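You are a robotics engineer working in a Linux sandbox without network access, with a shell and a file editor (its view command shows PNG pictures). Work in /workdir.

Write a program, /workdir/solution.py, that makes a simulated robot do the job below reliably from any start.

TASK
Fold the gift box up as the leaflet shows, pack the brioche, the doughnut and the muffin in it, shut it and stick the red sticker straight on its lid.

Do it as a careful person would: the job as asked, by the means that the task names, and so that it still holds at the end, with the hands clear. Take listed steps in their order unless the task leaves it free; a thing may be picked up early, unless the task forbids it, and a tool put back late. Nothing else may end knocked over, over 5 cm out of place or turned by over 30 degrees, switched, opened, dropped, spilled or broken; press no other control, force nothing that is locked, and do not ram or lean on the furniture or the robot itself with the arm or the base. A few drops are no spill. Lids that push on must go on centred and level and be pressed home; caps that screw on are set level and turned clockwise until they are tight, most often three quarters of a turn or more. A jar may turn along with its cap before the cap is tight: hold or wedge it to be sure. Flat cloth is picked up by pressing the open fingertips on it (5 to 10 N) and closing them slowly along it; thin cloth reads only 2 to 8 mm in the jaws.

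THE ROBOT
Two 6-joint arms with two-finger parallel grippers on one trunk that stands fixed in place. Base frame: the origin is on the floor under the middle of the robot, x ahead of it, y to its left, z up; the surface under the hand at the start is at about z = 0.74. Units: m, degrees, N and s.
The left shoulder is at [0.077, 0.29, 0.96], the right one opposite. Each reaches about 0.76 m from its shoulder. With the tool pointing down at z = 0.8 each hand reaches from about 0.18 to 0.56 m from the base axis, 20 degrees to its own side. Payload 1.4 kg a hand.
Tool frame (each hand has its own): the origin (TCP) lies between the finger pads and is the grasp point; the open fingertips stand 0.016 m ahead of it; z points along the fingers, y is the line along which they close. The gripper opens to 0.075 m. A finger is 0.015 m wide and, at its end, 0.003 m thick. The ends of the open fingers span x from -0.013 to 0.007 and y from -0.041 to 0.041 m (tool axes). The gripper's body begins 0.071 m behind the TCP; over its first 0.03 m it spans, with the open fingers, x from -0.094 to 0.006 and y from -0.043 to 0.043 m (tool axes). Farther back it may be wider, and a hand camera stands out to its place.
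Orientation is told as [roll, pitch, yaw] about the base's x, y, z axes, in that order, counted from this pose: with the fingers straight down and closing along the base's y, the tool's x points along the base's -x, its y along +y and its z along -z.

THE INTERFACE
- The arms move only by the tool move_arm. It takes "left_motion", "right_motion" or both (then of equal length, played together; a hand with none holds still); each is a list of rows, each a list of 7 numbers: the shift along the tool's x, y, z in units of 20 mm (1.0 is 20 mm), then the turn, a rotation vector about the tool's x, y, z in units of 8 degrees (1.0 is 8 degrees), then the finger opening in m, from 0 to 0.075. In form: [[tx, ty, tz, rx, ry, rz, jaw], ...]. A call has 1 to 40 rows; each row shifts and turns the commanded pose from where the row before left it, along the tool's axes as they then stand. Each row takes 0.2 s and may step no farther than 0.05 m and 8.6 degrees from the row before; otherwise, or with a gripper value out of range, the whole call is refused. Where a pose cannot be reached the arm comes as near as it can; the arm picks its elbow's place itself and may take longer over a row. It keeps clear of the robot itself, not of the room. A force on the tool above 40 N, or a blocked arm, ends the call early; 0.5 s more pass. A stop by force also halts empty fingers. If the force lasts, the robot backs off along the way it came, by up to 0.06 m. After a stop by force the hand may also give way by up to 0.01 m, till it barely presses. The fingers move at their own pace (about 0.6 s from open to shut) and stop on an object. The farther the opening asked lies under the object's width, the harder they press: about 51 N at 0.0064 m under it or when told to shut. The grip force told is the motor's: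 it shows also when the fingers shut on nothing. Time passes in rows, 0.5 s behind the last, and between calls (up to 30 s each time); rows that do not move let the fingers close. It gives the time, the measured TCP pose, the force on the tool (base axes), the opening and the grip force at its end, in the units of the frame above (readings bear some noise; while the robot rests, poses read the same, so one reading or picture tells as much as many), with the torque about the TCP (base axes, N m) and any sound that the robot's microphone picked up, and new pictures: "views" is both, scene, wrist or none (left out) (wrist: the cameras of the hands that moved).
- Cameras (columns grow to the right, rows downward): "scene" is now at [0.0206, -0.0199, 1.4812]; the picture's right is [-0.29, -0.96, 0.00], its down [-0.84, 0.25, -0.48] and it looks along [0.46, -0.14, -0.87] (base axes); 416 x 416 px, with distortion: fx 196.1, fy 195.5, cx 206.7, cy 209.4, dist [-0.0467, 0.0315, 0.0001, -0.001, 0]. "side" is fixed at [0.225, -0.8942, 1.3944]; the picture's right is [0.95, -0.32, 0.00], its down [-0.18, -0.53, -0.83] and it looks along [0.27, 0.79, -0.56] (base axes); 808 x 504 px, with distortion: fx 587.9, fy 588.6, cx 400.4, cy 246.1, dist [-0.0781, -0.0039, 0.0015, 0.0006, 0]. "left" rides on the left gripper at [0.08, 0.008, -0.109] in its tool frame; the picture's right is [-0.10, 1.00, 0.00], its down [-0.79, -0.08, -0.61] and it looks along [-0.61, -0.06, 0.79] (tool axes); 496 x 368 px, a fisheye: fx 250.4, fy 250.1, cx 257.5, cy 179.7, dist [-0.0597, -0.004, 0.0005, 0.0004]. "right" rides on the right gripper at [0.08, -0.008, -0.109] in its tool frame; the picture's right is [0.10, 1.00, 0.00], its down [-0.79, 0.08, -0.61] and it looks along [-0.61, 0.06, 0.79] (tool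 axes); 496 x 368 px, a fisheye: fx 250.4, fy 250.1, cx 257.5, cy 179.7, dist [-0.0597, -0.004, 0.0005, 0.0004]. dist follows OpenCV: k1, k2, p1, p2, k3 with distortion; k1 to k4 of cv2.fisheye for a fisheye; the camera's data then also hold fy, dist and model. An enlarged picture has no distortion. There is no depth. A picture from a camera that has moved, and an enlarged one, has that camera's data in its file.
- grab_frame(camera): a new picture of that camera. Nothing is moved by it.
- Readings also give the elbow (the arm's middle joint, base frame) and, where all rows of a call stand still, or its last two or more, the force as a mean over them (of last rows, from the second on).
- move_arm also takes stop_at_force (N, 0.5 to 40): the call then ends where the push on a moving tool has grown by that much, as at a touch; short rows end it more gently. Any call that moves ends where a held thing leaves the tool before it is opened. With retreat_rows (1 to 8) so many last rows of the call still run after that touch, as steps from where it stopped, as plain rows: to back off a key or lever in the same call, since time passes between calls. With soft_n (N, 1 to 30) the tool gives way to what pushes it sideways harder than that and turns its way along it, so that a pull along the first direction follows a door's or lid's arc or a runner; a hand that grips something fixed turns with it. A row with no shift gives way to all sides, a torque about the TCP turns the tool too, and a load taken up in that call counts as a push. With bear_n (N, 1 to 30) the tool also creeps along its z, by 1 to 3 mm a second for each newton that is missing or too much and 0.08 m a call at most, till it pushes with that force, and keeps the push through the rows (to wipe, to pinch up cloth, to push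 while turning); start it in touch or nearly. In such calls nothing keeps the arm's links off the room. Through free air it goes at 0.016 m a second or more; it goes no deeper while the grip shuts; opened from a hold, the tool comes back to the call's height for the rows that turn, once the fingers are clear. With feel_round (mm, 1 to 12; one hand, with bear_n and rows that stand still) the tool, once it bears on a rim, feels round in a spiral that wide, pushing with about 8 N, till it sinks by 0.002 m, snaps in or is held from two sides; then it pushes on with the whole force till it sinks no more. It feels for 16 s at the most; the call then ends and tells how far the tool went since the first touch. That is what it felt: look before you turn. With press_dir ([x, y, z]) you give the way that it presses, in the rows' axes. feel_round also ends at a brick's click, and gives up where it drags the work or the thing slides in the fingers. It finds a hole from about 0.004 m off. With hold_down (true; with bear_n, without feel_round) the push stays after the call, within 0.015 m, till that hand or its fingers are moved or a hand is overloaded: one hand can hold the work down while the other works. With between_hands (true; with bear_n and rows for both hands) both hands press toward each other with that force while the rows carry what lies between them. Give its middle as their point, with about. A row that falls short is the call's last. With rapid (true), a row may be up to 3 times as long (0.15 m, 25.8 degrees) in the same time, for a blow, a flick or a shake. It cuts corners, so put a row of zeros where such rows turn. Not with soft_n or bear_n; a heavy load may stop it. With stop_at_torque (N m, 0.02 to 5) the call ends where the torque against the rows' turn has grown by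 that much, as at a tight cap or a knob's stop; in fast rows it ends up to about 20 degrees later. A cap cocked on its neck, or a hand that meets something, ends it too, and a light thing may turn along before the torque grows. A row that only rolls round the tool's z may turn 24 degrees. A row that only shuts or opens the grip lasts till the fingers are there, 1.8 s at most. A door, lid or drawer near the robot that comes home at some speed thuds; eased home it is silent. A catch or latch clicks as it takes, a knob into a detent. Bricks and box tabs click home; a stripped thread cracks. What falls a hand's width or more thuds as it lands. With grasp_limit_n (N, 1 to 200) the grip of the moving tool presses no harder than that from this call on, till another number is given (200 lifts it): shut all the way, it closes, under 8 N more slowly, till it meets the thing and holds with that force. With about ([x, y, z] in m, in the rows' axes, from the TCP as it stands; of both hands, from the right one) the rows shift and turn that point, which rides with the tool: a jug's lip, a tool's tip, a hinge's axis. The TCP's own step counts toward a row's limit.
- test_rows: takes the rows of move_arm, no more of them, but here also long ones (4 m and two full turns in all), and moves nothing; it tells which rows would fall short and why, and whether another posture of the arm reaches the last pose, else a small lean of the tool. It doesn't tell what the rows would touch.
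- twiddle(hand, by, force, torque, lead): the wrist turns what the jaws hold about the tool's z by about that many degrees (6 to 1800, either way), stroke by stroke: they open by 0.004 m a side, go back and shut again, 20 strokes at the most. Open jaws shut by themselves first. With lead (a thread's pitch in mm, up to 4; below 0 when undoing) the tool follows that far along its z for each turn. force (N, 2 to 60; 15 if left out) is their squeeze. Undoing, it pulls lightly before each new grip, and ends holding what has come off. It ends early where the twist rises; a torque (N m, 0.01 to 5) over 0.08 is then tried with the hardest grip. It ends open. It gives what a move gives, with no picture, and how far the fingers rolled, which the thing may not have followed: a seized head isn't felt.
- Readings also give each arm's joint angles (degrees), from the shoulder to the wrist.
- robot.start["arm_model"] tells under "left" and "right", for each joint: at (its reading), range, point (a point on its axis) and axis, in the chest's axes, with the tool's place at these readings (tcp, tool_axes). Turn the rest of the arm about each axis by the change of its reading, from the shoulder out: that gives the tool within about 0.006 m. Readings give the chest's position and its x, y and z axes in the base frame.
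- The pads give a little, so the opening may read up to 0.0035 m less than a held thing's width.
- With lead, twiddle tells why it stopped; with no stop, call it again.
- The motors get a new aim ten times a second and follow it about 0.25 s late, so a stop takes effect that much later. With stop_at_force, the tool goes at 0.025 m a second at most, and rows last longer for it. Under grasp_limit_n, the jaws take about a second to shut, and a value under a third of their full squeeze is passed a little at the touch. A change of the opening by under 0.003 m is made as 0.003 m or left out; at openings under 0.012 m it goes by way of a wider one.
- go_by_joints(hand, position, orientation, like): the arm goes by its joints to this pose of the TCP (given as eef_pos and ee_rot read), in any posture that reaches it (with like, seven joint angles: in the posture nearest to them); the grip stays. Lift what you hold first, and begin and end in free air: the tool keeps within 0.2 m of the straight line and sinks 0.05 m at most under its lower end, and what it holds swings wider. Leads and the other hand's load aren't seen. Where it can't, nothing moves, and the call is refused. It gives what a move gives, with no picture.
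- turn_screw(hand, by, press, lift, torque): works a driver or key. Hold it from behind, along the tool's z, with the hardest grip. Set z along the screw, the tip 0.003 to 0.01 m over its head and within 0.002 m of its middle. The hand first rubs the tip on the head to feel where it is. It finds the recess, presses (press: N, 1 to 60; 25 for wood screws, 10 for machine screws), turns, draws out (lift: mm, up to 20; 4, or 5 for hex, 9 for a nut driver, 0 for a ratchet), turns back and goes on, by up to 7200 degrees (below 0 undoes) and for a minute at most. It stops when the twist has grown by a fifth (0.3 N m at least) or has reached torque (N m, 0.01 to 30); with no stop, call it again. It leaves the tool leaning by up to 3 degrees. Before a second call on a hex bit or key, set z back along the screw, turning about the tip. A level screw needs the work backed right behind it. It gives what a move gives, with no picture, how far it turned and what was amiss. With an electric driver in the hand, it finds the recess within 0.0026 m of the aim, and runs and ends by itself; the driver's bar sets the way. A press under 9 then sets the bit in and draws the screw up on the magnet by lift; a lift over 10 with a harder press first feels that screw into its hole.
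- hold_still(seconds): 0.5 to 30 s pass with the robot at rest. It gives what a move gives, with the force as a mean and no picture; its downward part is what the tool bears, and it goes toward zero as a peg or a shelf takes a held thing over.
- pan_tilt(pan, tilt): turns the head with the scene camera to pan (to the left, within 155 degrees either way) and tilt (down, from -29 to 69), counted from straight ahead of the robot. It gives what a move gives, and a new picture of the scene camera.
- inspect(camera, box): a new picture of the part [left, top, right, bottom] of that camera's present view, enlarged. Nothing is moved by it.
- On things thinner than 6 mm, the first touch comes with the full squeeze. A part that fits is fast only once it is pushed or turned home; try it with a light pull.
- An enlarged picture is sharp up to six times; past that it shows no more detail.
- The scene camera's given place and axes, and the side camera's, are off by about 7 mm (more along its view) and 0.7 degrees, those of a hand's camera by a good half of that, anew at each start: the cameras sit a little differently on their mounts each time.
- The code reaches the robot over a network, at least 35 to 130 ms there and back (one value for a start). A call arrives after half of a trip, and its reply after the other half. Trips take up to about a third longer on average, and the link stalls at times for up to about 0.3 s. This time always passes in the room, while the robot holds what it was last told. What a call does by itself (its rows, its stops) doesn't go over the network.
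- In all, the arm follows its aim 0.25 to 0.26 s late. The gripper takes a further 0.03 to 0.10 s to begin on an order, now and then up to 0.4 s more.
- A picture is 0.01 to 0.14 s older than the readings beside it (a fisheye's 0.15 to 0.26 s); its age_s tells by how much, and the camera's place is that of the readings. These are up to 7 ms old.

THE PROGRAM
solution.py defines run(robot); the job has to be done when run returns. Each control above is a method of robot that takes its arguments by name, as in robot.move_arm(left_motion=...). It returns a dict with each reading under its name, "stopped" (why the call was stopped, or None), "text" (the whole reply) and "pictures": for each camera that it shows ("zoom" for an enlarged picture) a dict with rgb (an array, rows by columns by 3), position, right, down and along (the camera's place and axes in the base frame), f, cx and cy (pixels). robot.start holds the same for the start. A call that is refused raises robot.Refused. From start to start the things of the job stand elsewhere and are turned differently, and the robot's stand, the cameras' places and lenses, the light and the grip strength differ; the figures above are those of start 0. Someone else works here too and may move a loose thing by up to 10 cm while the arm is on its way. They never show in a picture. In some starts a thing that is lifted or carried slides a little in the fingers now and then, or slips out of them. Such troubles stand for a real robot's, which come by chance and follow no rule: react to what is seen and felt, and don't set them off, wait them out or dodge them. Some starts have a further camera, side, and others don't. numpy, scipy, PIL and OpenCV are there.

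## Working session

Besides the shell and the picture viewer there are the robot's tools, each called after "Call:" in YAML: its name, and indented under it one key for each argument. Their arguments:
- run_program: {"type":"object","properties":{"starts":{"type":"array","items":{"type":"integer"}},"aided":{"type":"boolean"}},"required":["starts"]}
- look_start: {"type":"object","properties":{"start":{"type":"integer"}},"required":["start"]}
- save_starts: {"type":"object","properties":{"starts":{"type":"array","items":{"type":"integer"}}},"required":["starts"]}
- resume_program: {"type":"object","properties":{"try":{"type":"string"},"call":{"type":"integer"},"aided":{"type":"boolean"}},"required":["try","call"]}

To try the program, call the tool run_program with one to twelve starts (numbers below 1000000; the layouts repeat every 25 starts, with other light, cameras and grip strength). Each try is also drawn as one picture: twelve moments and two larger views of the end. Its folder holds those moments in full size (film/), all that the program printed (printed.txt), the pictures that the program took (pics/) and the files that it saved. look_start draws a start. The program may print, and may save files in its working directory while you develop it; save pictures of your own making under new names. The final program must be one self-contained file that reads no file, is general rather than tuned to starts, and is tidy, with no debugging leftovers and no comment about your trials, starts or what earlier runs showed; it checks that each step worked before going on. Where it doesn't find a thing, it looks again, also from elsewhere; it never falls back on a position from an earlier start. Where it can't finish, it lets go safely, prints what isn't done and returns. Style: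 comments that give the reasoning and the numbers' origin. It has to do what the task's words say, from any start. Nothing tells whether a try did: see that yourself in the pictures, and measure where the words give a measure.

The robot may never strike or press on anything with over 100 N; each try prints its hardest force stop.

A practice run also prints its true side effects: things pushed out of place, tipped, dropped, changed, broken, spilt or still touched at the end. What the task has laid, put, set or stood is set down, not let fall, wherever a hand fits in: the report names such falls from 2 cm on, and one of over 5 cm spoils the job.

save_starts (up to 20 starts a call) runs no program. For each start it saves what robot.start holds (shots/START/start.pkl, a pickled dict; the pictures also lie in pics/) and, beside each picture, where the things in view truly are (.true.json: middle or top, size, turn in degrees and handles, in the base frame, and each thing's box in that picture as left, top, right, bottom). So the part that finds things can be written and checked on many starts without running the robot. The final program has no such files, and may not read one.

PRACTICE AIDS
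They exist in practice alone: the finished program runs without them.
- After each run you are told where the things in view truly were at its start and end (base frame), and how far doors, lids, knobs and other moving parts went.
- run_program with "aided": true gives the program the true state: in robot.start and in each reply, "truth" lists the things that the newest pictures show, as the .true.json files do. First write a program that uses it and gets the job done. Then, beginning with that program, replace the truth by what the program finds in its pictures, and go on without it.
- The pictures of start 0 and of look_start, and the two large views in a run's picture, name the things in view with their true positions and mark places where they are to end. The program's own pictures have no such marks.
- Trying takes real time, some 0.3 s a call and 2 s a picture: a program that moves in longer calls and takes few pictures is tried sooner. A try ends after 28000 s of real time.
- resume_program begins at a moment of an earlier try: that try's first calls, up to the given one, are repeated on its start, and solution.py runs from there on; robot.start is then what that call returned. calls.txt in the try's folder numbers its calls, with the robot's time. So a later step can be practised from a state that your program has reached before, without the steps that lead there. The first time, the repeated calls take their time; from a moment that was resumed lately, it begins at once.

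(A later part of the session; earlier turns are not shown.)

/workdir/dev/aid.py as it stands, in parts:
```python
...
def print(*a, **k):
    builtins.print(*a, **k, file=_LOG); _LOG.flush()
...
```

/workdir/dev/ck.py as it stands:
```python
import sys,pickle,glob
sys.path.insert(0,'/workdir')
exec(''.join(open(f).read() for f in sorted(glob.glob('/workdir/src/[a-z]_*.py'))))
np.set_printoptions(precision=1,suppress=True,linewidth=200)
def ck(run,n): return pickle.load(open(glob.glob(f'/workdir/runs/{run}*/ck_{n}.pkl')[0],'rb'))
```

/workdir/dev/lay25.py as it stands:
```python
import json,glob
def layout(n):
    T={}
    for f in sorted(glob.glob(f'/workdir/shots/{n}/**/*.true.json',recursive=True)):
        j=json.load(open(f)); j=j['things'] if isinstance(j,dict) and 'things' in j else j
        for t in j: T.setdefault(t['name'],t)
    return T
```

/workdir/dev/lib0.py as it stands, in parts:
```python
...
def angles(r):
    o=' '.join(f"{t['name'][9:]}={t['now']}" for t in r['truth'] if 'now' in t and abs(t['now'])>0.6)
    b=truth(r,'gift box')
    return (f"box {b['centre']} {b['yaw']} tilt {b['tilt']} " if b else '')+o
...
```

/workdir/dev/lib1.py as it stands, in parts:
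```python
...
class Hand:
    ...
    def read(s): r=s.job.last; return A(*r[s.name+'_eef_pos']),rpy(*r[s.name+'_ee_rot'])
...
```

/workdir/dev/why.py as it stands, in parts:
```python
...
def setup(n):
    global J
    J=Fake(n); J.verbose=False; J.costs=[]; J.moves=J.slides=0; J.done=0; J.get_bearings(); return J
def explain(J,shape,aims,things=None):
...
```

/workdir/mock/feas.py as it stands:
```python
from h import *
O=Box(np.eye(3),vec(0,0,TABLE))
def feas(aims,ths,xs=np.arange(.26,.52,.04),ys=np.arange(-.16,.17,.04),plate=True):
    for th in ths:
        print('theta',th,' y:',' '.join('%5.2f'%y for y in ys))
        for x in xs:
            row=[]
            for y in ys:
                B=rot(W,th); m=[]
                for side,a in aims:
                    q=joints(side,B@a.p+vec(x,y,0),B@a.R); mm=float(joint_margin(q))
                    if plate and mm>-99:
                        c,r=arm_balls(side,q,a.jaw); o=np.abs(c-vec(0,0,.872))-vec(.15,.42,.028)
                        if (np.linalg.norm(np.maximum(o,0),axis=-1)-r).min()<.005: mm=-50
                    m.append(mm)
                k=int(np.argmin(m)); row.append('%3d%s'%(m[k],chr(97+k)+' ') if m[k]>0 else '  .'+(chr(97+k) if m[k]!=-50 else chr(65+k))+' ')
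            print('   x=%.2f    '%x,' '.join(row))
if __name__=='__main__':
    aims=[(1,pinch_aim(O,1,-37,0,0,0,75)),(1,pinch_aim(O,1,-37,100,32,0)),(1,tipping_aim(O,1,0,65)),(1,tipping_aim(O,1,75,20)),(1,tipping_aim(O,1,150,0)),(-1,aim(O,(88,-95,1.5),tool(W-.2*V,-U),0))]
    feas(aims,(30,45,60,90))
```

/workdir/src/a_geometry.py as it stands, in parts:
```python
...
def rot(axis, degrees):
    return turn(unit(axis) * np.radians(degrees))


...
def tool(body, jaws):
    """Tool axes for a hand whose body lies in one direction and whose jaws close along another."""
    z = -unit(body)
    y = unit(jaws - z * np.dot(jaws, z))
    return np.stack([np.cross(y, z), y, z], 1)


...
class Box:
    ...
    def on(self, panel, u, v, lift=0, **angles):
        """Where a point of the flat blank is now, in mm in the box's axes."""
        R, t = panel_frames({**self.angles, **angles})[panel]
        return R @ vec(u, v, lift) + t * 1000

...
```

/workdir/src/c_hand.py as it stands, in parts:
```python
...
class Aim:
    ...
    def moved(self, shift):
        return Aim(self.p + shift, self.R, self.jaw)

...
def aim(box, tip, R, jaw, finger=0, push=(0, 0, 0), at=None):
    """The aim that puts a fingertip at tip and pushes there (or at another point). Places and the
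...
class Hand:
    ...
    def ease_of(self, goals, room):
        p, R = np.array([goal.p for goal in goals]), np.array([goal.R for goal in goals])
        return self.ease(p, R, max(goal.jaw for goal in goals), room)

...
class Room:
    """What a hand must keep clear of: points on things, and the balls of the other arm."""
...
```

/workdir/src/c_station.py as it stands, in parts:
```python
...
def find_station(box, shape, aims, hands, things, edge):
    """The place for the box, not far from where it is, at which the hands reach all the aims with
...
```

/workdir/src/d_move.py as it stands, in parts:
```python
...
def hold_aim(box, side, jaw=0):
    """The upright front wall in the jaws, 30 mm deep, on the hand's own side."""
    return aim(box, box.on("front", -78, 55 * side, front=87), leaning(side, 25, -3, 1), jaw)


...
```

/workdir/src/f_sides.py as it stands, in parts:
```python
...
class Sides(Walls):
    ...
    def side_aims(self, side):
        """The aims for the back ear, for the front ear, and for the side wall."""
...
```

```bash
cd /workdir && cat src/e_walls.py; cat dev/why.py dev/feas.py
```

```text
# ---------------------------------------------------------------- the front and back walls
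#
# A crease springs back by a good third, so each panel is bent far beyond where it is to stay:
# held at an angle for some seconds, it comes to rest at 0.63 times (angle - 7).

def pinch_aim(box, side, roll, press=0):
    """One fingertip presses on the base while the other pad carries the front wall's edge up."""
    now = box.angles["front"]
    inner = 70 - 56.2 * cos(now)
    # The edge keeps its place on the pad, since the pad's friction is far above the wall's slope.
    angle = roll + np.degrees(np.arcsin(min(0.95, sin(now) + inner / 56.2 * sin(roll))))
    jaw = inner * cos(roll) + 56.2 * cos(angle - roll)
    R = tool(sin(roll) * U + cos(roll) * W, side * U)
    return aim(box, (inner - 52, 35 * side, 1.5), R, jaw, side, -press * W)


def over_aim(box, side, press=0):
    """The open jaws upright across the front wall's edge. While the wall lies flat, the push goes to
    the outer fingertip too, which has to get under the edge."""
    start = pinch_aim(box, side, 0)
    tips = box.local(start.p) - 16 * W - 2.5 * U
    return aim(box, tips, box.R.T @ start.R, 75, 0, -press * W, at=tips + (15 if box.angles["front"] < 5 else 33) * U)


def lifting_aims(side):
    lifted = Box(ORIGIN.R, ORIGIN.p, {"front": 20})
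    return [(side, over_aim(ORIGIN, side, 24)), (side, over_aim(ORIGIN, side).backed(0.03)), (side, pinch_aim(lifted, side, 36))]


def tipping_aim(box, side, tip_up, front, depth=32, jaw=0, press=0):
    """The front wall so many mm deep in the jaws, while the base is tipped up about the back crease."""
    R = rot(V, tip_up + front) @ tool(-cos(38) * U + sin(38) * side * V, side * W)
    tip = box.on("front", depth - 108, 100 * side, base=-tip_up, front=front)
    return aim(box, tip, R, jaw, 0, -press * W, at=82 * U + 90 * side * V)


def grasp_aim(box, side, jaw=0):
    """The front wall in the jaws. A wall that is still near the table is drawn up as they close."""
    tip_up, front = -box.angles["base"], box.angles["front"]
    return tipping_aim(box, side, tip_up, front if tip_up > 15 else max(front, 66), jaw=jaw)


def pin_aim(box, side, force=0):
    """Shut fingers press the back wall on the table, leaning out of the front wall's way."""
    return aim(box, (84, 98 * side, 1.5), tool(W + 0.5 * side * V, -side * U), 0, 0, -force * W)


def tipping_aims(side):
    return [(side, tipping_aim(ORIGIN, side, 0, 66, jaw=62).backed(0.03)), (side, tipping_aim(ORIGIN, side, 78, 26)),
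            (side, tipping_aim(ORIGIN, side, 55, 0, 74, 75)), (-side, pin_aim(ORIGIN, -side))]


class Walls(Mover):
    def slide(self, target):
        """Drags the flat blank or the shut box towards a place under a fingertip of each hand, by 50 degrees at most."""
        box, room = self.box, Room(self.obstacles())
        places = route(box, target, self.shape(), self.obstacles())[:14]
        p, R = np.array([place.p for place in places]), np.array([place.R for place in places])
        # A big panel would spread the push to its corners, where the table's friction has more lever.
        spots, height, press, leans = [(78, 135), (0, 145), (0, 203), (165, 128), (-78, 135)], 1.5, 6, (0.15, 0.4, 0.7)
        if box.angles["lid"] > 80:
            spots, height, press = [(-25, 92), (25, 92)], 57.5, 3
        elif box.angles["front"] > 3:
            spots, leans = spots[:-1], leans[:-1]

        def presses(side, spot, lean):
            tips = p + R @ vec(*spot, height) / 1000
            axes = tool(W + lean * unit(vec(0.06, 0.3 * side, TABLE) - tips.mean(0)), rot(W, 20 * side) @ V)
            # The soft arm has to be told of the table's friction, or it would stay 20 mm behind.
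            pushes = [-press * W] + [press * (0.66 * unit(b - a + 1e-9) - W) for a, b in zip(tips, tips[1:])]
            lever = axes @ fingertip(0, 0)
            path = [Aim(tip - lever, axes, 0, np.r_[push, np.cross(lever, push)]) for tip, push in zip(tips, pushes)]
            return path, min(15, self.hands[side].ease_of(path, room).min()) - 8 * lean

        def merit(pair):
            (left, left_ease), (right, right_ease) = pair
            # The hands are widest some 120 mm behind the TCP.
            apart = min(a.backed(0.12).p[1] - b.backed(0.12).p[1] for a, b in zip(left, right))
            return min(left_ease, right_ease, (apart - 0.21) * 300) + 10 * np.linalg.norm(left[0].p - right[0].p)

        options = [[presses(side, (u, k * v), lean) for u, v in spots for k in (1, -1) for lean in leans] for side in self.hands]
        best = max(product(*options), key=merit)
        paths = {hand: path for hand, (path, _) in zip(self.hands.values(), best)}
        self.note(f"spots {[box.local(path[0].p)[:2].round().tolist() for path in paths.values()]} {merit(best):.0f}")
        self.park(self.hands[-1])
        for hand, path in paths.items():
            self.approach(hand, path[0], 0.025)
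            hand.move(path[0].backed(0.008))
            hand.settle()
        self.move({hand: [path[0].backed(0), *path] for hand, path in paths.items()}, step=0.015)
        self.box = places[-1]
        self.note("slid", self.hands[1])
        self.move({hand: [path[-1].moved(0.04 * W)] for hand, path in paths.items()}, step=0.015)
        self.survey()

    def slide_to(self, aims):
        """Slides the box to where the hands reach the aims."""
        for _ in range(7):
            target = self.make_room(self.shape(), aims)
            if same_place(target, self.box):
                break
            self.slide(target)

    def slide_for(self, aims):
        """Slides the blank to where one of the hands does a step best, and returns that hand."""
        side = self.best_side(self.shape(), aims)
        self.slide_to(aims(side))
        return self.hands[side]

    def lift_front(self, hand):
        """One lift of the front wall, from over it. Each leaves it higher, so that the next gets a better grip."""
        box, side = self.box, hand.side
        flat, start = box.angles["front"] < 4, over_aim(box, side)
        self.approach(hand, start)
        hand.move(start.backed(0.008))
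        hand.settle()
        self.look(hand)
        hand.move(over_aim(box, side, 24), step=0.01)
        hand.grip(0, 9)
        self.note("shut", hand)
        hand.move(*[pinch_aim(box, side, roll, 22).opened(0) for roll in np.linspace(0, 22 if flat else 36, 8)[1:]], step=0.01)
        self.note("rolled", hand)
        if not flat:
            self.wait(2)
        hand.jaw = min(0.075, hand.width() + 0.003)
        hand.move(hand.goal.moved(0.005 * W).opened(hand.jaw), start.moved(0.05 * W + 0.005 * box.R[:, 0]))

    def raise_front(self):
        self.survey(front=(0, 75))
        if self.box.angles["front"] < 40:
            hand = self.slide_for(lifting_aims)
            self.calibrate_hands()
            self.park(self.hands[-hand.side])
        for lifts in range(12):
            # From 26 degrees on a finger fits under the wall; more is safer.
            if self.box.angles["front"] > (40 if lifts < 7 else 26):
                return
            self.lift_front(hand)
            self.survey(front=(0, 75))
        raise Trouble("the front wall stays down")

    def grasp_front(self, hand):
        start = grasp_aim(self.box, hand.side, 62).moved(self.box.R @ vec(-0.004, 0, -0.002))
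        self.approach(hand, start)
        hand.move(start)
        hand.settle()
        hand.move(grasp_aim(self.box, hand.side), step=0.002, grip=15)
        self.pinch(hand)
        self.note("grasped", hand)

    def pin_back(self, hand):
        at = lambda *args: pin_aim(self.box, hand.side, *args)
        self.approach(hand, at(), 0.025)
        hand.move(at().backed(0.006))
        hand.settle()
        hand.move(at(), at(12), step=0.01)

    def bend_back(self, hand):
        """Nothing gets a grip on the flat lid, so the base is turned over it, by the front wall."""
        side, other, angles = hand.side, self.hands[-hand.side], self.box.angles
        at = lambda *args, **more: tipping_aim(self.box, side, *args, **more)
        bent = angles["back"] - angles["base"]
        if bent < 15:
            self.park(hand)
            self.pin_back(other)
            self.grasp_front(hand)
        else:
            self.grasp_front(hand)
            hand.move(at(bent, max(angles["front"], 66 - bent)), step=0.015)
            angles.update(base=-bent, back=0)
            self.carry(hand, self.station(self.shape(), tipping_aims(side)[1:])[0], self.shape())
            self.pin_back(other)
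        hand.move(*[at(*way) for way in ((12, 66), (28, 57), (45, 46), (62, 36), (78, 26)) if way[0] > bent - 10], step=0.015)
        self.box.angles.update(base=-40, back=0, front=50)
        hand.settle(most=3)
        self.wait(3)
        self.note("first", hand)
        self.check_grip(hand)
        # The front crease would give before the back one goes farther, so the jaws now take the base with it.
        hand.lag = np.zeros(6)
        hand.move(at(60, 30), at(42, 33))
        hand.grip(75)
        hand.move(at(55, 0, 74, 75), step=0.015)
        hand.settle()
        self.note("deep", hand)
        self.pinch(hand, 15)
        hand.move(at(70, 0, 74), grip=200)
        self.note("70", hand)
        other.move(other.goal.backed(0.03), step=0.015)
        self.box.angles.update(base=-80, front=15)
        self.park(other)
        hand.move(at(88, 0, 74))
        aims = [(side, tipping_aim(ORIGIN, side, tip_up, 0, 74)) for tip_up in (88, 153)]
        self.carry(hand, self.station(self.shape(), aims)[0], self.shape())
        hand.move(at(95, 0, 74, press=6), at(120, 0, 74, press=6), at(140, 0, 74, press=8), at(151, 0, 74, press=9))
        hand.settle([W], 5, 0.004, 1)
        self.wait(6)
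        self.note("held", hand)
        hand.lag = np.zeros(6)
        hand.move(at(120, 0, 74, press=4), at(90, 0, 74, press=1))
        hand.grip(60)
        self.note("open", hand)
        hand.move(at(88, 15, 32, 60), step=0.015)
        self.pinch(hand)
        self.note("shallow", hand)

    def set_front(self, hand):
        """Lays the base down again, which lifts the lid, and bends the front wall for good."""
        side = hand.side
        at = lambda *args, **more: tipping_aim(self.box, side, *args, **more)
        tipped = self.box.angles["base"] < -15
        aims = [(side, tipping_aim(ORIGIN, side, *way)) for way in ((0, 88), (0, 136), (88, 0))[:2 + tipped]]
        self.carry(hand, self.station(self.shape(base=0, front=88, back=30), aims)[0], self.shape())
        hand.move(*[at(60, 30), at(30, 60)] * tipped, at(0, 88, press=3), step=0.02)
        self.box.angles.update(base=0, front=80, back=63, lid=3)
        hand.settle([W])
        self.note("down", hand)
        hand.move(at(0, 100, press=5), at(0, 118, press=6), at(0, 136, press=7))
        hand.settle([W], 4, 0.003, 1)
        self.wait(5)
        self.note("over", hand)
        hand.lag = np.zeros(6)
        hand.move(at(0, 110, press=4), at(0, 82, press=1))
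        hand.grip(40)
        hand.move(hand.goal.moved(0.045 * W))
        self.park(hand)

    def raise_back(self):
        self.survey(base=(-96, 0), back=(0, 90), front=(0, 100))
        angles = self.box.angles
        # Either the base or the lid lies on the table.
        angles["base" if angles["back"] > -angles["base"] else "back"] = 0
        if angles["back"] - angles["base"] < 15:
            angles.update(base=0, back=0)
            hand = self.slide_for(tipping_aims)
        else:
            hand = self.handiest(lambda side: [grasp_aim(self.box, side, 62).backed(0.03), grasp_aim(self.box, side)])
        # The lid's weight opens the crease by 20 degrees when it is the lid that stands up.
        if angles["back"] < 52 and angles["base"] > -76:
            self.bend_back(hand)
        else:
            self.grasp_front(hand)
        self.set_front(hand)
        self.survey(back=(30, 90), front=(45, 100), lid=(-9, 24))
        if self.box.angles["back"] < 52 or self.box.angles["front"] < 65:
            raise Trouble("the front and back walls do not stand")
import sys; A=sys.argv[1:]; sys.argv=sys.argv[:1]
exec(open('/workdir/dev/fake.py').read())
def setup(n):
    global J
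    J=Fake(n); J.verbose=False; J.costs=[]; J.moves=J.slides=0; J.done=0; J.get_bearings(); return J
def explain(J,shape,aims,things=None):
    things=J.fixed if things is None else things
    t,c=find_station(J.box,shape,aims,J.hands,things,J.edge); out=[]
    for side,g in aims:
        g2=g.carried(ORIGIN,t); q=joints(side,g2.p,g2.R); m=np.minimum(q-JOINT_RANGE[:,0],JOINT_RANGE[:,1]-q)
        opts={f'j{m.argmin()+1}':m.min(),'T':1000*Room(things).clearance(side,q,g.jaw),'P':1000*off_plate(side,q,g.jaw)[0]}
        k=min(opts,key=opts.get); out.append(f'{len(out)}:{opts[k]:.0f}{k}' if opts[k]<18 else '')
    gap=cKDTree(things[:,:2]).query((t.p+footprint(shape)@t.R.T)[:,:2])[0].min()
    return f'{t.p[:2]*1000} {heading(t.R):.0f} cost {c:.1f} gap {gap*1000:.0f} '+' '.join(o for o in out if o)
exec(open('/workdir/dev/ck.py').read())
def margins(aims,x,y,th):
    b=Box(rot(W,th),vec(x,y,TABLE)); out=[]
    for side,g in aims:
        g2=g.carried(ORIGIN,b); q=joints(side,g2.p,g2.R); m=float(joint_margin(q))
        j=int(np.argmin(np.nan_to_num(np.minimum(q-JOINT_RANGE[:,0],JOINT_RANGE[:,1]-q),nan=-99)))+1
        if m>-50:
            w=np.r_[b.R@g.wrench[:3],b.R@g.wrench[3:]]
            pl=min((plate_gap(c)-r).min()*1000 for c,r in (arm_balls(side,q,g.jaw),arm_balls(side,q+wind_up(side,q,w),g.jaw)))
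            if pl<m: m,j=pl,0
        out.append((m,j))
    return out
def show(aims,ths,xs=np.arange(.28,.5,.02),ys=np.arange(-.15,.2,.05)):
    for th in ths:
        print('theta',th,'   y:',*[f'{y:8.2f}' for y in ys])
        for x in xs:
            row=[]
            for y in ys:
                ms=margins(aims,x,y,th); k=int(np.argmin([m for m,_ in ms])); row.append(f'{ms[k][0]:4.0f}/{k}j{ms[k][1]}' if ms[k][0]>-9 else '       .')
            if any('/' in r for r in row): print(f'  x={x:.2f}     ',*row)
```

```bash
cd /workdir && cat src/g_lid.py src/h_sticker.py src/i_job.py; cat dev/aid.py; cat dev/fakeall.sh
```

```text
# ---------------------------------------------------------------- packing and shutting

def tuck_aim(box, side, angle, jaw=0, press=0):
    """The tuck flap 25 mm deep in the jaws."""
    tip = box.on("tuck", 235, 30 * side, tuck=angle)
    R = leaning(side, 20, 90 - box.angles["back"] - box.angles["lid"] - angle, 1)
    return aim(box, tip, R, jaw, 0, -press * W, at=box.on("lid", 209.3, 30 * side))


def wing_aim(box, side, angle, off=3):
    """The front finger on the outside of a wing, and the rear finger behind the lid."""
    name = "wing" + SIDE_NAME[side]
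    tip = box.on(name, 160, 143 * side, -off, **{name: angle})
    jaw = box.on("lid", 160, 0)[0] - tip[0] + np.interp(angle, (90, 140), (12, 4))
    return aim(box, tip, leaning(side, 52), np.clip(jaw, 20, 70), side)


def backstop_aim(box, side, off=0, force=0):
    """The flat side of the shut fingers behind the back wall; the hand lies out past the lid."""
    R = rot(W, -side * 3) @ rot(U, -side * 62) @ tool(W, V)
    return aim(box, (58.5 + off, 42 * side, 36), R, 0, 0, -force * U)


def tucking_aim(box, side, lid, tuck, off=1):
    """The front fingertip on the outside of the tuck flap and the rear one on the lid. The forces
    are those of the two creases."""
    tip = box.on("tuck", 240, -35 * side, -off, lid=lid, tuck=tuck)
    push = np.interp(tuck, (45, 110), (0, 2.5)) * rot(V, -lid - tuck) @ -U + lid / 28 * rot(V, -lid) @ -U
    R = leaning(side, 15, -np.clip(lid - 32, 0, 36), 1)
    return aim(box, tip, R, np.interp(tuck, (60, 100), (50, 36)), -side, push)


def lid_aim(box, side, lid, press=0):
    """The rear finger on the lid, and the front finger clear of the box."""
    return aim(box, box.on("lid", 180, -35 * side, -1, lid=lid), leaning(side, 15, -5, 1), 60, side, -press * W)


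def shutting_aims(shape, side):
    aims = [tuck_aim(shape, side, 0, 50).backed(0.045), tuck_aim(shape, side, 84), lid_aim(shape, side, 90),
            tucking_aim(shape, side, 0, 45, 10).backed(0.035), tucking_aim(shape, side, 52, 103), tucking_aim(shape, side, 70, 106)]
    return [(side, goal) for goal in aims] + [(-side, backstop_aim(shape, -side, 14).backed(back)) for back in (0, 0.03)]


class Lid(Sides):
    def pack(self, name):
        """Puts a pastry in the farthest free place: the box is 220 mm long inside, a pastry takes 66."""
        hand, box = self.hands[1], self.box
        v = max(range(-66, 67, 3), key=lambda v: min([62] + [abs(v - taken) for taken in self.packed.values()]))
        place, yaw = self.take(name)
        try:
            # The pastry passes 12 mm over the wall.
            hand.travel(pastry_aim(box.world((-25, 170, 0)), heading(box.R), 66))
            hand.move(pastry_aim(box.world((-15, v, 0)), heading(box.R), 68))
            self.look(hand)
        except Trouble:
            hand.travel(pastry_aim(place, yaw, 66))
            self.set_down(place, yaw)
            raise
        self.set_down(box.world((-5, v, 0)), heading(box.R), 1.5)
        self.note("packed", hand, name)

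    def pack_pastries(self):
        self.survey()
        self.find_pastries()
        shape = self.shape()
        aims = [(1, pastry_aim(shape.world((-5, v, 0)), 0, height, 58)) for v in (-66, 66) for height in (0, 70)]
        aims += [(side, goal) for side in self.hands for goal in (wing_aim(shape, side, 0, 20), hold_aim(shape, side))]
        if self.pastries and not same_place(self.make_room(shape, aims), self.box):
            self.move_box(self.holder(), shape, aims)
        for hand in self.hands.values():
            self.let_go(hand)
        for _ in range(5):
            if self.pastries:
                self.pack(min(self.pastries, key=lambda name: self.pastries[name][0]))
                self.find_pastries()
                self.survey()
        if len(self.packed) < len(PASTRIES):
            raise Trouble("not in the box: " + ", ".join(PASTRIES.keys() - self.packed.keys()))

    def holder(self):
        """The hand that holds the box, else the one that reaches it best."""
        holding = [hand for hand in self.hands.values() if hand.holding]
        return holding[0] if holding else self.handiest(lambda side: [hold_aim(self.box, side, 40).backed(0.045), hold_aim(self.box, side)])

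    def bend_wing(self, hand):
        box, side = self.box, hand.side
        name = "wing" + SIDE_NAME[side]
        at = lambda *args: wing_aim(box, side, *args)
        self.approach(hand, at(box.angles[name], 20), 0.035, lid=(-9, 15))
        start = box.angles[name]
        hand.move(at(start, 20))
        hand.settle()
        hand.move(*[at(angle) for angle in (*np.arange(start, 90, 12), 100, 113, 126, 140)], step=0.012)
        # Only a wing that is squeezed flat on the lid springs back no farther than square.
        hand.grip(0, 15)
        self.wait(0.5)
        self.note("squeezed", hand)
        hand.move(*[at(angle) for angle in (140, 120, 100, 80)], at(80).backed(0.045), step=0.015)
        box.angles[name] = 95
        self.look(hand, **{name: (0, 110)})
        self.park(hand)

    def bend_wings(self):
        self.survey(wing_left=(0, 110), wing_right=(0, 110))
        for side in (1, -1) * 2:
            if self.box.angles["wing" + SIDE_NAME[side]] < 86:
                shape = self.shape()
                aims = [(side, wing_aim(shape, side, angle, 20).backed(0.035)) for angle in (0, 80)] + [(side, wing_aim(shape, side, 140))]
                self.move_box(self.hands[-side], shape, aims + [(side, hold_aim(shape, side))])
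                self.survey()
                self.bend_wing(self.hands[side])
        if min(self.box.angles["wing_left"], self.box.angles["wing_right"]) < 80:
            raise Trouble("the lid's wings do not stay bent")

    def bend_tuck(self, hand):
        """Bends the tuck flap only half way: its spring against the front wall is all that keeps the lid shut."""
        box, side = self.box, hand.side
        self.approach(hand, tuck_aim(box, side, box.angles["tuck"], 50), 0.045, lid=(-9, 15))
        start = box.angles["tuck"]
        hand.move(tuck_aim(box, side, start, 50))
        hand.settle()
        self.pinch(hand)
        hand.move(*[tuck_aim(box, side, angle, press=6) for angle in np.linspace(start, 84, 11)])
        hand.settle()
        self.wait(3)
        self.note("bent", hand)
        hand.lag = np.zeros(6)
        hand.move(*[tuck_aim(box, side, angle, press=press) for angle, press in ((68, 5), (56, 3), (45, 0))])
        hand.grip(30)
        hand.move(hand.goal.backed(0.04))
        box.angles["tuck"] = 45
        self.park(hand)
        self.survey(tuck=(0, 80))

    def tuck_in(self, hand):
        """Brings the lid down with the tuck flap held in, while the other hand keeps the box from sliding away."""
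        box, side, other = self.box, hand.side, self.hands[-hand.side]
        at = lambda *args, **more: tucking_aim(box, side, *args, **more)
        stop = lambda *args: backstop_aim(box, -side, *args)
        self.approach(other, stop(14))
        other.move(stop(10), stop(3), step=0.015)
        other.settle()
        lid, tuck = box.angles["lid"], box.angles["tuck"]
        self.approach(hand, at(lid, tuck, off=10), 0.035, lid=(lid - 9, lid + 9), tuck=(30, 80))
        lid, tuck = box.angles["lid"], box.angles["tuck"]
        hand.move(at(lid, tuck, off=8))
        hand.settle()
        hand.move(*[at(angle, tuck + 12) for angle in np.linspace(lid, 48, 6)], step=0.015)
        other.move(stop(0))
        hand.settle()
        self.note("48", hand)
        # The flap's edge reaches the front wall's top at 56 degrees; by then it must be over 100 to pass inside.
        for lid, tuck in ((50, 76), (51, 92), (52, 103), (53, 108), (57, 108), (61, 108), (65, 108), (70, 106)):
            self.move({hand: [at(lid, tuck)], other: [stop(0, (tuck - 60) / 30)]}, step=0.008)
            self.note(f"{lid} {tuck}", hand)
            hand.catch_up(most=3)
            other.catch_up()
            if lid == 53:
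                box.angles.update(lid=lid, tuck=tuck)
                self.look(hand, lid=(47, 59), tuck=(96, 114))
        other.lag = np.zeros(6)
        self.move({hand: [lid_aim(box, side, 72, 2)], other: [stop(2)]}, step=0.008)
        hand.move(lid_aim(box, side, 80, 3), lid_aim(box, side, 90, 6), step=0.008)
        self.wait(6)
        self.note("90", hand)
        hand.move(lid_aim(box, side, 90).moved(0.06 * W), step=0.012)
        box.angles.update(lid=90, tuck=88)
        other.move(stop(15), stop(15).backed(0.05))
        self.park(hand)
        self.park(other)

    def shut(self):
        self.survey(lid=(0, 93), tuck=(0, 100))
        shape = self.shape(lid=0)
        side = self.best_side(shape, lambda side: shutting_aims(shape, side))
        if self.box.angles["lid"] < 20:
            self.move_box(self.holder(), shape, shutting_aims(shape, side))
            self.let_go(self.holder())
        for _ in range(2):
            if self.box.angles["tuck"] < 32:
                self.bend_tuck(self.hands[side])
        if self.box.angles["lid"] < 86:
            self.tuck_in(self.hands[side])
            self.survey(lid=(30, 93))
        if self.box.angles["lid"] < 86:
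            raise Trouble("the lid does not stay shut")


# ---------------------------------------------------------------- the sticker

def tab_aim(frame, hold, u, z, jaw=0):
    """The lower fingertip near the sticker's end. The jaws slope by 45 degrees, since the arm cannot
    come in flatter at every feeder; hold tells the camera's side and how the hand leans sideways."""
    side, lean = hold
    return aim(frame, (u, 0, z), rot(V, -45) @ rot(U, lean) @ tool(W, side * U), jaw, -side)


def lid_top(box):
    return Box(box.R, box.world((0, 0, 57.5)))


def dab_aim(box, u, v, z=0, force=0):
    """The left hand's shut fingers on the shut lid."""
    return aim(lid_top(box), (u, v, z), leaning(1, 35, 0, 1), 0, 0, -force * W)


def sticking_aims(box, hold):
    aims = [(-1, tab_aim(lid_top(box), hold, u, z)) for u, z in ((0, 60), (-17, 5), (-50, 5))]
    return aims + [(1, dab_aim(box, *place)) for place in ((80, 50, 35), (25, -20), (-25, -20))]


class Labeller(Lid):
    def best_hold(self):
        """The hold with which the right hand reaches both the feeder and, at some place, the lid best."""
        room, costs = Room(self.fixed), {}
        for hold in product((1, -1), range(-45, 46, 15)):
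            at = lambda *args: tab_aim(self.sticker, hold, *args)
            margin = self.hands[-1].ease_of([at(-34, -12, 36).backed(0.04), at(-18, 5), at(-40, 80)], room).min()
            costs[hold] = max(18 - margin, 0)**2 / 20 + abs(hold[1]) / 10
        holds = sorted(costs, key=costs.get)[:6]
        return min(holds, key=lambda hold: costs[hold] + self.station(self.shape(), sticking_aims(ORIGIN, hold))[1])

    def spot_sticker(self, hand, frame, shift, degrees):
        """The sticker's frame as the hand's camera sees it."""
        seen, share = fit_sticker(self.hand_view(hand), frame, self.balls(), shift, degrees)
        self.note(f"sticker {frame.local(seen.p)} {np.degrees(rotvec(frame.R.T @ seen.R))} {share:.2f}")
        if share < 0.5:
            raise Trouble(f"the {hand.name} camera does not find the sticker")
        return seen

    def take_sticker(self, hold):
        """Takes the sticker by the 24 mm that stand out over the feeder's edge, and peels it off."""
        hand, frame = self.hands[-1], self.sticker
        at = lambda *args: tab_aim(frame, hold, *args)
        hand.travel(at(-34, -12, 36).backed(0.04))
        frame = self.spot_sticker(hand, frame, 0.012, 3)
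        hand.move(at(-36, -12, 36).backed(0.01))
        hand.settle()
        frame = self.spot_sticker(hand, frame, 0.004, 1.5)
        hand.move(at(-36, -12, 36), at(-26, -12, 36), step=0.01)
        hand.settle()
        hand.move(at(-21, -3, 18), at(-18.5, 5, 4), step=0.004)
        hand.grip(0)
        hand.move(at(-24, 20), step=0.004)
        hand.move(at(-25, 50), at(-40, 80), step=0.008)
        self.note("off", hand, "red sticker")

    def place_sticker(self, hold):
        hand, other, box = self.hands[-1], self.hands[1], self.box
        lid, dab = lid_top(box), lambda *args: dab_aim(box, *args)
        self.approach(hand, tab_aim(lid, hold, 0, 60), 0)
        hand.move(tab_aim(lid, hold, 0, 50))
        hand.settle()
        self.approach(other, dab(80, 50, 35), 0)
        # The sticker hangs straight on from the pads, with 18 of its 70 mm between them.
        R = lid.R @ rot(V, 45)
        hanging = Box(R, lid.world((0, 0, 50)) + 0.017 * R[:, 0])
        seen = self.spot_sticker(other, hanging, (0.008, 0.008, 0.003), (2, 8, 6))
        self.note("over", hand, "red sticker")
        along, aside, _ = hanging.local(seen.p)
        frame, free = Box(lid.R @ rot(W, -heading(R.T @ seen.R)), lid.world((0, -aside, 0))), 52 + along
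        # With its far edge on the lid, the sticker rolls down in an arc that keeps its length.
        arc = [tab_aim(frame, hold, 35 - free * reach, free * height)
               for reach, height in ((0.7, 0.85), (0.7, 0.7), (0.81, 0.55), (0.9, 0.37), (0.95, 0.19), (0.98, 0.1))]
        hand.move(arc[0])
        hand.settle()
        hand.move(*arc[1:], step=0.004)
        # The glue holds on to the lower finger too, so the other hand presses the far end down meanwhile.
        other.move(dab(25, 20, 20), dab(20, 0, 10), dab(20, 0), dab(20, 0, 0, 4), step=0.012)
        hand.move(tab_aim(frame, hold, 35 - free, 4, 12), step=0.003)
        hand.move(tab_aim(frame, hold, -50, 5, 12), tab_aim(frame, hold, -55, 30, 12), step=0.006)
        self.note("out", hand, "red sticker")
        self.park(hand)
        # The box would slide under a wipe, so the sticker is pressed on spot by spot.
        for u, v in ((0, 0), (-14, 0), (-28, 0), (-25, 20), (-25, -20), (10, -20), (10, 20), (29, 0)):
            other.move(other.goal.backed(0), other.goal.moved(0.008 * W), dab(u, v, 8), dab(u, v), dab(u, v, 0, 4), step=0.012)
        other.move(other.goal.moved(0.04 * W))
        self.note("dabbed", other, "red sticker")
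        self.park(other)

    def label(self):
        self.find_sticker()
        self.survey()
        hold = self.best_hold()
        self.note(f"hold {hold}")
        self.slide_to(sticking_aims(ORIGIN, hold))
        self.park(self.hands[1])
        self.take_sticker(hold)
        self.place_sticker(hold)
        self.survey(lid=(60, 93))
        lid = lid_top(self.box)
        seen, share = fit_sticker(self.head_view(lid.p, 0.1), lid, self.balls(), (0.01, 0.01, 0.001), (1, 1, 6))
        self.note(f"stuck {lid.local(seen.p)} {heading(lid.R.T @ seen.R):.1f} {share:.2f}")
        if share < 0.5:
            raise Trouble("the sticker is not on the lid")


# ---------------------------------------------------------------- the job

class Job(Labeller):
    def work(self):
        """Does the steps in their order. Each looks for itself at what is still to do, so it can be tried again."""
        steps = [("find the things", self.get_bearings), ("raise the front wall", self.raise_front),
                 ("raise the back wall", self.raise_back), ("build the side walls", self.build_sides),
                 ("pack the pastries", self.pack_pastries), ("bend the lid's wings", self.bend_wings),
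                 ("shut the lid", self.shut), ("stick the sticker on", self.label)]
        for done, (what, step) in enumerate(steps):
            for attempt in range(4):
                self.note_step(done, what, attempt)
                try:
                    step()
                    break
                except Trouble as why:
                    print(f"Trying to {what}: {why}.")
                    self.note_trouble()
                    self.release()
            else:
                print("Not done: " + "; ".join(what for what, _ in steps[done:]) + ".")
                return
        print("Done.")


def run(robot):
    Job(robot).work()


# ================================================================ development aids
import builtins, pickle, traceback, time
np.set_printoptions(precision=1, suppress=True, linewidth=200)
_LOG = open('log.txt', 'w')
def print(*a, **k):
    builtins.print(*a, **k, file=_LOG); _LOG.flush()
TRUE = {'front': 'front wall', 'back': 'back wall', 'lid': 'lid', 'tuck': 'tuck flap'}
for _s in ('left', 'right'):
    for _k, _n in dict(front_ear='front ear', back_ear='back ear', inner='inner wall', outer='outer wall', top='wall top', wing='lid wing').items():
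        TRUE[f'{_k}_{_s}'] = f'{_s} {_n}'
def short(k): return k.replace('_left','L').replace('_right','R').replace('front_ear','fe').replace('back_ear','be')
def brief(angles, least=2.5):
    return ' '.join(f"{short(k)}={v:.0f}" for k, v in angles.items() if abs(v) > least)
def ints(a): return '[' + ' '.join('%d' % x for x in np.round(a)) + ']'
class Stop(Exception): pass
class Aided(Job):
    first, last, tries, offset = 0, 9, 4, np.zeros(3)
    def __init__(self, robot):
        self.true, self.things, self.count, self.t0 = {}, {}, 0, time.time()
        super().__init__(robot); self.absorb(robot.start)
        if 'side' in robot.start.get('pictures', {}): self.side_camera = robot.start['pictures']['side']
    def absorb(self, reply):
        for t in reply.get('truth', []): self.things[t['name']] = t
        self.true = {k: self.things['gift box ' + n]['now'] for k, n in TRUE.items() if 'gift box ' + n in self.things}
    def call(self, name, **k):
        r = super().call(name, **k); self.absorb(r); self.count += 1
        if r.get('stopped') or 'out of reach' in r['text'] or any(w in r['text'].lower() for w in ('sound', 'click', 'heard', 'thud', 'leant')):
            print(f'#{self.count}   !!', [l[:170] for l in r['text'].split('\n') if not l.startswith(('left_', 'right_', 'chest', 'head', 'clock', 'left joints', 'right joints', 'stops so far', 'truth'))][:3])
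        return r
    def true_box(self):
        t = self.things['gift box']
        R, b = rot(W, t['yaw'] + 90), t['tilt'] if t['tilt'] > 8 else 0
        return Box(R, vec(*t['centre'][:2], TABLE) - R[:, 0] * .052 * (1 - cos(b)), {**self.true, 'base': -b, 'back': self.true.get('back', 0) - b})
    def note(self, tag, h=None, thing=None):
        t = self.things.get('gift box'); s = ''
        if h: s = f'err{ints(self.box.R.T @ (h.pose()[0] - h.goal.p) * 1000)} w={h.width() * 1000:.1f} F{ints(self.box.R.T @ h.force())}'
        if t and h: s += f" box{ints(self.box.local(vec(*t['centre']) + self.offset))} {wrap(t['yaw'] + 90 - heading(self.box.R)):.0f} t{t['tilt']:.0f}"
        if thing == 'pastry' and t: thing = min(PASTRIES, key=lambda n: np.linalg.norm(vec(*self.things[n]['centre']) - h.pose()[0]))
        if thing in self.things:
            o = self.things[thing]; s += f" | {thing[:6]} inhand{ints((vec(*o['centre']) + self.offset - h.pose()[0]) * 1000)} onbox{ints(self.true_box().local(vec(*o['centre'])))} t{o.get('tilt')}"
            if 'yaw' in o: s += f" yaw{wrap(o['yaw'] - t['yaw']):.0f}"
        print(f"#{self.count} {self.state['clock']:.0f}s", tag, s, brief(self.true) if h and not thing else '')
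        if h: self.check()
    def keep(self, kind, view, **k):
        data = {n: v for n, v in view.data.items() if n != 'rgb'}; data['png'] = cv2.imencode('.png', view.rgb)[1].tobytes()
        with open('recs.pkl', 'ab') as f: pickle.dump(dict(kind=kind, count=self.count, data=data, p=view.p, R=view.R, balls=self.balls(), box=(self.box.R, self.box.p, dict(self.box.angles)), true=dict(self.true), tbox=self.things.get('gift box'), **k), f)
    def truly(self, k): return self.true_box().angles[k] if 'gift box' in self.things else 0
    def wrong(self, box, ranges): return ' '.join(f'{short(k)}={box.angles[k]:.0f}({self.truly(k):.0f})' for k in ranges)
    def note_look(self, hand, view, box, twist, after, share, ranges):
        self.keep(hand.name, view, tcp=hand.pose()[0], ranges=ranges)
        if share < .55 or np.abs(twist[:3]).max() > .009 or any(abs(box.angles[k] - self.truly(k)) > 5 for k in ranges):
            print(f'#{self.count}   look {hand.name} share {share:.2f} d', ints(-twist[:3] * 1000), ints(-np.degrees(twist[3:])), 'sd', np.sqrt(np.diag(after)[:3]) * 1000, self.wrong(box, ranges))
    def note_survey(self, view, box, after, share, ranges):
        self.keep('scene', view, ranges=ranges); s = ''; bad = True
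        if 'gift box' in self.things:
            T = self.true_box(); place = view.p + (box.p - view.p) * (TABLE - view.p[2]) / (box.p[2] - view.p[2]); d = place - T.p
            s = f'off{ints(d[:2] * 1000)} {wrap(heading(box.R) - heading(T.R)):.1f}'
            bad = np.abs(d - self.offset).max() > .004 or any(abs(box.angles[k] - self.truly(k)) > 5 for k in ranges)
            if share > .65 and np.abs(d).max() < .03: self.offset = d
        if bad or share < .7: print(f'#{self.count}   survey share {share:.2f} sd', np.sqrt(np.diag(after))[[0, 1, 5]] * 1000, 'moved', ints((box.p - self.box.p) * 1000), s, self.wrong(box, ranges))
    def note_pastry(self, view, name, place, score):
        self.keep(name, view, place=place); d = (place - self.offset - self.things[name]['centre'])[:2] * 1000 if name in self.things else np.zeros(2)
        if score < .7 or np.abs(d).max() > 14: print(f'#{self.count}   {name} score {score:.2f} off{ints(d)}')
    def note_map(self, sights):
        for view, balls in sights: self.keep('map', view, fixed=self.fixed, mballs=balls, edge=self.edge, sticker=(self.sticker.R, self.sticker.p))
        b = self.things.get('brioche'); s = self.things.get('red sticker')
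        if b and s: print(f"   edge {self.edge:.3f}({b['centre'][0] - .095:.2f}) left {self.left_edge:.3f}({b['centre'][1] + .105:.2f}) sticker off{ints((self.sticker.p - s['centre']) * 1000)} {wrap(heading(self.sticker.R) - s['yaw'] - 90):.0f}")
    def note_step(self, done, what, attempt):
        self.done = done; self.check(); print(f'== #{self.count} {self.state["clock"]:.0f}s real {time.time() - self.t0:.0f}s STEP {done} {what} try {attempt}')
        if done > self.last or attempt >= self.tries: raise Stop()
    def note_trouble(self):
        print('   at', ' < '.join(f'{f.name}:{f.lineno}' for f in traceback.extract_tb(__import__('sys').exc_info()[2])[:0:-1]), brief(self.true)); self.check()
        if self.box is not None and self.wide is not None: self.keep('trouble', self.head_view(self.box.world((30, 0, 30)), .28)); self.side()
    def side(self, half=0.25):
        if hasattr(self, 'side_camera'):
            v = View(self.side_camera); P = self.box.world((20, 0, 50)); c, r = v.project(P); d = half * v.focal[0] / np.linalg.norm(P - v.p)
            self.call('inspect', camera='side', box=[int(max(0, c - d)), int(max(0, r - .62 * d)), int(min(807, c + d)), int(min(503, r + .62 * d))])
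    def check(self):
        d = {k: v for k, v in self.__dict__.items() if k not in ('robot', 'hands', 't0')}
        d['state'] = {k: v for k, v in self.state.items() if k != 'pictures'}
        def pack(v):
            if isinstance(v, View): return ('@View', dict(v.__dict__, data={**v.data, 'rgb': None}, rgb=[0] * len(v.rgb)))
            return ('@' + type(v).__name__, v.__dict__) if isinstance(v, (Aim, Box)) else v
        d = {k: pack(v) for k, v in d.items()}
        if 'side_camera' in d: d['side_camera'] = {**d['side_camera'], 'rgb': None}
        hands = {s: {k: pack(v) for k, v in h.__dict__.items() if k != 'job'} for s, h in self.hands.items()}
        pickle.dump((d, hands), open(f'ck_{self.count}.pkl', 'wb'))
    def restore(self, run, count):
        def unpack(v):
            if isinstance(v, tuple) and len(v) == 2 and isinstance(v[0], str) and v[0][0] == '@':
                o = object.__new__(globals()[v[0][1:]]); o.__dict__.update(v[1]); return o
            return v
        d, hands = pickle.load(open(f'/workdir/runs/{run}/ck_{count}.pkl', 'rb'))
        self.__dict__.update({k: unpack(v) for k, v in d.items() if k not in ('first', 'last', 'tries')})
        for s, h in hands.items(): self.hands[s].__dict__.update({k: unpack(v) for k, v in h.items()})
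    def go_on(self):
        for name in ('get_bearings', 'raise_front', 'raise_back', 'build_sides', 'pack_pastries', 'bend_wings', 'shut')[:self.done]: setattr(type(self), name, lambda self: None)
        self.work()
def run(robot):
    j = Aided(robot)
    try: experiment(j, j.hands[1], j.hands[-1])
    except Stop: pass
    except Exception: print('CRASH', ' < '.join(f'{f.name}:{f.lineno}' for f in traceback.extract_tb(__import__('sys').exc_info()[2])[:0:-1]), traceback.format_exc().strip().split('\n')[-1])
    print(f'== END #{j.count} {j.state["clock"]:.0f}s real {time.time() - j.t0:.0f}s', brief(j.true))
#!/bin/bash
cd /workdir; export OMP_NUM_THREADS=1 OPENBLAS_NUM_THREADS=1
python3 dev/fake.py ${1:-0 1 2 3 4 5 6 7 8 9 10 11 12} > dev/f1.txt 2>&1 &
python3 dev/fake.py ${2:-13 14 15 16 17 18 19 20 21 22 23 24} > dev/f2.txt 2>&1; wait
cat dev/f1.txt dev/f2.txt | tr '\n' ' ' | sed 's/####/\n/g; s/Done\.//g; s/pastry moves/pm/g; s/  */ /g; s/bad {}//g' | tr -d "'" | cut -c1-330
```

```bash
cd /workdir && cat dev/fake.py | head -120
```

```text
"""kinematic dry run: python3 dev/fake.py layout..."""
exec(open('/workdir/dev/ck.py').read()); exec(open('/workdir/dev/lay25.py').read())
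import time,traceback
class FakeRobot:
    class Refused(Exception): pass
    def __init__(s):
        s.pose={1:(vec(.31,.12,.955),np.diag([-1.,1,-1])),-1:(vec(.29,-.16,1.02),np.diag([-1.,1,-1]))}; s.jaw={1:.075,-1:.075}; s.clock=0; s.start=s.reply(); s.worst={}
    def reply(s):
        r={'text':'','stopped':None,'clock':s.clock}
        for k,n in ((1,'left'),(-1,'right')):
            p,R=s.pose[k]; r[n+'_eef_pos']=list(p); r[n+'_ee_rot']=list(Rotation.from_matrix(R@np.diag([-1,1,-1])).as_euler('xyz',degrees=True))
            r[n+'_joint angles']=list(np.insert(joints(k,p,R),2,0)); r[n+'_gripper_width']=max(s.jaw[k],.0015); r[n+'_contact_force']=[0,0,0]
        return r
    def hold_still(s,seconds): s.clock+=seconds; return s.reply()
    def move_arm(s,left_motion=None,right_motion=None,**k):
        rows={k:m for k,m in ((1,left_motion),(-1,right_motion)) if m}
        for i in range(len(next(iter(rows.values())))):
            for k,m in rows.items():
                p,R=s.pose[k]; r=np.array(m[i]); assert np.linalg.norm(r[:3])*.02<=.05 and np.linalg.norm(r[3:6])*8<=8.6 and 0<=r[6]<=.075,r
                s.pose[k]=(p+R@r[:3]*.02,R@turn(np.radians(r[3:6]*8))); s.jaw[k]=r[6]
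            s.clock+=.2
            for k in rows: s.job.watch(k)
        s.clock+=.6; return s.reply()
class Fake(Job):
    def __init__(s,n):
        s.T=layout(n); r=FakeRobot(); r.job=s; super().__init__(r); s.world={k:vec(*s.T[k]['centre'][:2],TABLE+.024) for k in PASTRIES}; s.bad={}; s.t0=time.time()
    def watch(s,k):
        h=s.hands[k]
        if s.box is None or h.goal.wrench.any(): return
        q=joints(k,*s.robot.pose[k]); c,r=arm_balls(-k,joints(-k,*s.robot.pose[-k]),s.robot.jaw[-k]); jaw=s.robot.jaw[k]
        for name,g in (('things',Room(s.obstacles()).clearance(k,q,jaw)),('arm',Room(np.zeros((1,3)),(c,r)).clearance(k,q,jaw)-.01),('plate',off_plate(k,q,jaw)[0])):
            if g<0:
                f=[f.name for f in traceback.extract_stack() if f.name not in('move','send','call','move_arm','watch','<module>','work','approach','settle')]; key=(name,h.name[0],*f[-2:]); s.bad[key]=min(s.bad.get(key,0),round(g*1000))
    def note(s,tag,h=None,thing=None):
        if tag.startswith(('station','taken','hold ','spots')) and s.verbose: print('   ',tag)
        if tag.startswith('station'): s.costs.append((s.done,tag.split('cost')[1].split()[0]))
        if tag.startswith('taken'): s.carried=thing; s.moves+=1
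        if tag=='put': s.world[s.carried]=vec(*h.pose()[0][:2],TABLE+.024)
        if tag=='rolled': s.box.angles['front']+=22
        if tag=='squeezed': s.clicks+=2
        if tag=='slid': s.slides+=1
    def note_step(s,done,what,attempt):
        s.done=done
        if s.verbose: print(f'== {what} {attempt} {s.robot.clock:.0f}s cpu {time.time()-s.t0:.0f}')
        if attempt: raise KeyboardInterrupt
    def note_trouble(s): print('   at',' < '.join(f.name for f in traceback.extract_tb(sys.exc_info()[2])[:0:-1]))
    def note_map(s,*a): pass
    def note_pastry(s,*a): pass
    def look(s,hand,**k): pass
    def calibrate(s,hand): hand.calibrated=True
    def survey(s,**k): s.box=Box(s.box.R,s.box.p,s.box.angles)
    def head_view(s,*a): return None
    def hand_view(s,*a): return None
    def spot_sticker(s,hand,frame,*a): return frame
    def find_blank(s): b=s.T['gift box']; s.box=Box(rot(W,b['yaw']+90),vec(*b['centre'][:2],TABLE))
    def find_sticker(s): t=s.T['red sticker']; s.sticker=Box(rot(W,t['yaw']+90),vec(*t['centre']))
    def call(s,name,**k):
        if name=='pan_tilt': return {'pictures':{'scene':None}}
        return super().call(name,**k)
View=lambda p:None
def map_table(view):
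    e=J.T['brioche']['centre'][0]-.095; l=J.T['brioche']['centre'][1]+.105
    foot=np.array([(e+.46,y,TABLE) for y in np.arange(-.2,.17,.015)])
    return e,l,(foot[:,None]+np.arange(0,.26,.02)[:,None]*vec(.5,0,1)).reshape(-1,3)
def map_clutter(*a): return np.vstack([np.mgrid[J.edge+.13:.8:.02,0:1,0:.17:.02].reshape(3,-1).T+vec(0,J.left_edge-.983,TABLE),np.mgrid[J.edge+.03:.8:.02,0:1,0:.17:.02].reshape(3,-1).T+vec(0,J.left_edge-1.06,TABLE)])
def find_pastry(view,name,near,half): return J.world[name].copy(),1
def fit_sticker(view,frame,*a): return frame,1
for n in sys.argv[1:]:
    if n=='v': continue
    J=Fake(int(n)); J.verbose='v' in sys.argv; J.costs=[]; J.moves=J.slides=0; print('#### layout',n)
    try: J.work()
    except KeyboardInterrupt: pass
    print(f'  {J.robot.clock:.0f}s cpu {time.time()-J.t0:.0f} pastry moves {J.moves} slides {J.slides} costs',' '.join(f'{a}:{b}' for a,b in J.costs)); print('  bad',J.bad,flush=True)
```

```bash
cd /workdir && cat > dev/t1.py <<'E'
exec(open('/workdir/dev/why.py').read())
res={}
for n in (4,16,20,23,18,9):
    J=setup(n); J.box.angles.update(front=87,back=85)
    for side in (1,-1):
        shape=J.shape(back=85); aims=J.side_aims(side)[2][:-1]+[(-side,hold_aim(shape,-side))]
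        t,c=find_station(J.box,shape,aims,J.hands,J.fixed,J.edge)
        print(n,side,explain(J,shape,aims))
        t.angles.update(shape.angles)
        for out,fw,cam,yaw,v in product((0,15,30,45),(-40,-25,-10,5),(1,-1),(0,45,90,135),(70,)):
            R=rot(V,fw)@rot(U,-side*out)@rot(W,side*yaw*cam)@tool(W,V)
            goals=[aim(t,t.on('tuck',238,v*side,-off,back=b,lid=0,tuck=0),R,0) for b,off in ((70,22),(100,5))]
            goals.append(goals[0].moved(.04*W))
            res.setdefault((out,fw,yaw*cam,v),[]).append(J.hands[side].ease_of(goals,Room(J.fixed)).min())
for k in sorted(res,key=lambda k:-min(res[k]))[:15]: print(k,np.round(res[k]))
E
OMP_NUM_THREADS=1 python3 dev/t1.py
```

```text
4 1 [414. -60.] 7 cost 4.9 gap 100 
4 -1 [414.  20.] 15 cost 5.6 gap 143 
16 1 [366.   0.] -15 cost 4.3 gap 30 
16 -1 [450. 160.] -15 cost 6.9 gap 179 4:18j6
20 1 [414. -60.] 7 cost 6.7 gap 35 
20 -1 [402.   0.] 30 cost 6.2 gap 106 0:13j4
23 1 [426.  80.] 7 cost 9.5 gap 72 
23 -1 [414. 180.] 30 cost 10.0 gap 92 
18 1 [414. -80.] 7 cost 5.9 gap 77 
18 -1 [366.   0.] 30 cost 5.3 gap 142 
9 1 [462. 160.] -7 cost 5.8 gap 176 0:17j4
9 -1 [462. 180.] -15 cost 5.5 gap 175 4:14j6
(15, -40, -135, 70) [ 23.   0.   1.  30.  23. -17.   9.  -8.  24. -11. -17.   8.]
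(30, -40, -135, 70) [ 18.  -4.  -3.  29.  18. -24.   4.  -4.  19. -22. -25.  29.]
(45, -40, -90, 70) [ 50.  38.  38.  64.  50.  17.  40. -31.  53.  20.  15.  55.]
(30, -40, -90, 70) [ 61.  42.  42.  45.  61.  27.  45. -32.  64.  30.  26.  32.]
(15, -40, 90, 70) [ -4.  25.  24. -23.  -4.  39.  15. -35.  -6.  38.  40. -24.]
(45, -40, -135, 70) [ 15.  -8.  -8.  25.  15. -35.   0.  -7.  16. -32. -37.  26.]
(0, -40, 90, 70) [-18.  19.  17. -35. -18.  34.   6. -39. -20.  33.  35. -36.]
(30, -40, 90, 70) [  2.  30.  30. -15.   2.  41.  21. -42.   1.  43.  45. -16.]
(15, -40, -90, 70) [ 59.  46.  47.  -8.  59.  33.  53. -43.  54.  35.  33. -34.]
(0, -40, 135, 70) [-56. -33. -35. -54. -56. -16. -47. -31. -57. -18. -15. -53.]
(45, -25, -135, 70) [ 20.  -7.  -7.  33.  20. -35.   2. -58.  22. -33. -37.  34.]
(45, -40, 135, 70) [-46. -16. -15. -58. -46.   7. -26. -26. -48.   5.   8. -59.]
(45, -40, 90, 70) [  6.  34.  35.  -7.   6.  18.  25. -59.   4.  38.  37.  -7.]
(30, -40, 135, 70) [-50. -21. -21. -60. -50.  -1. -31. -22. -52.  -3.  -0. -60.]
(15, -40, 135, 70) [-57. -27. -27. -61. -57.  -7. -38. -26. -59.  -8.  -6. -61.]
```

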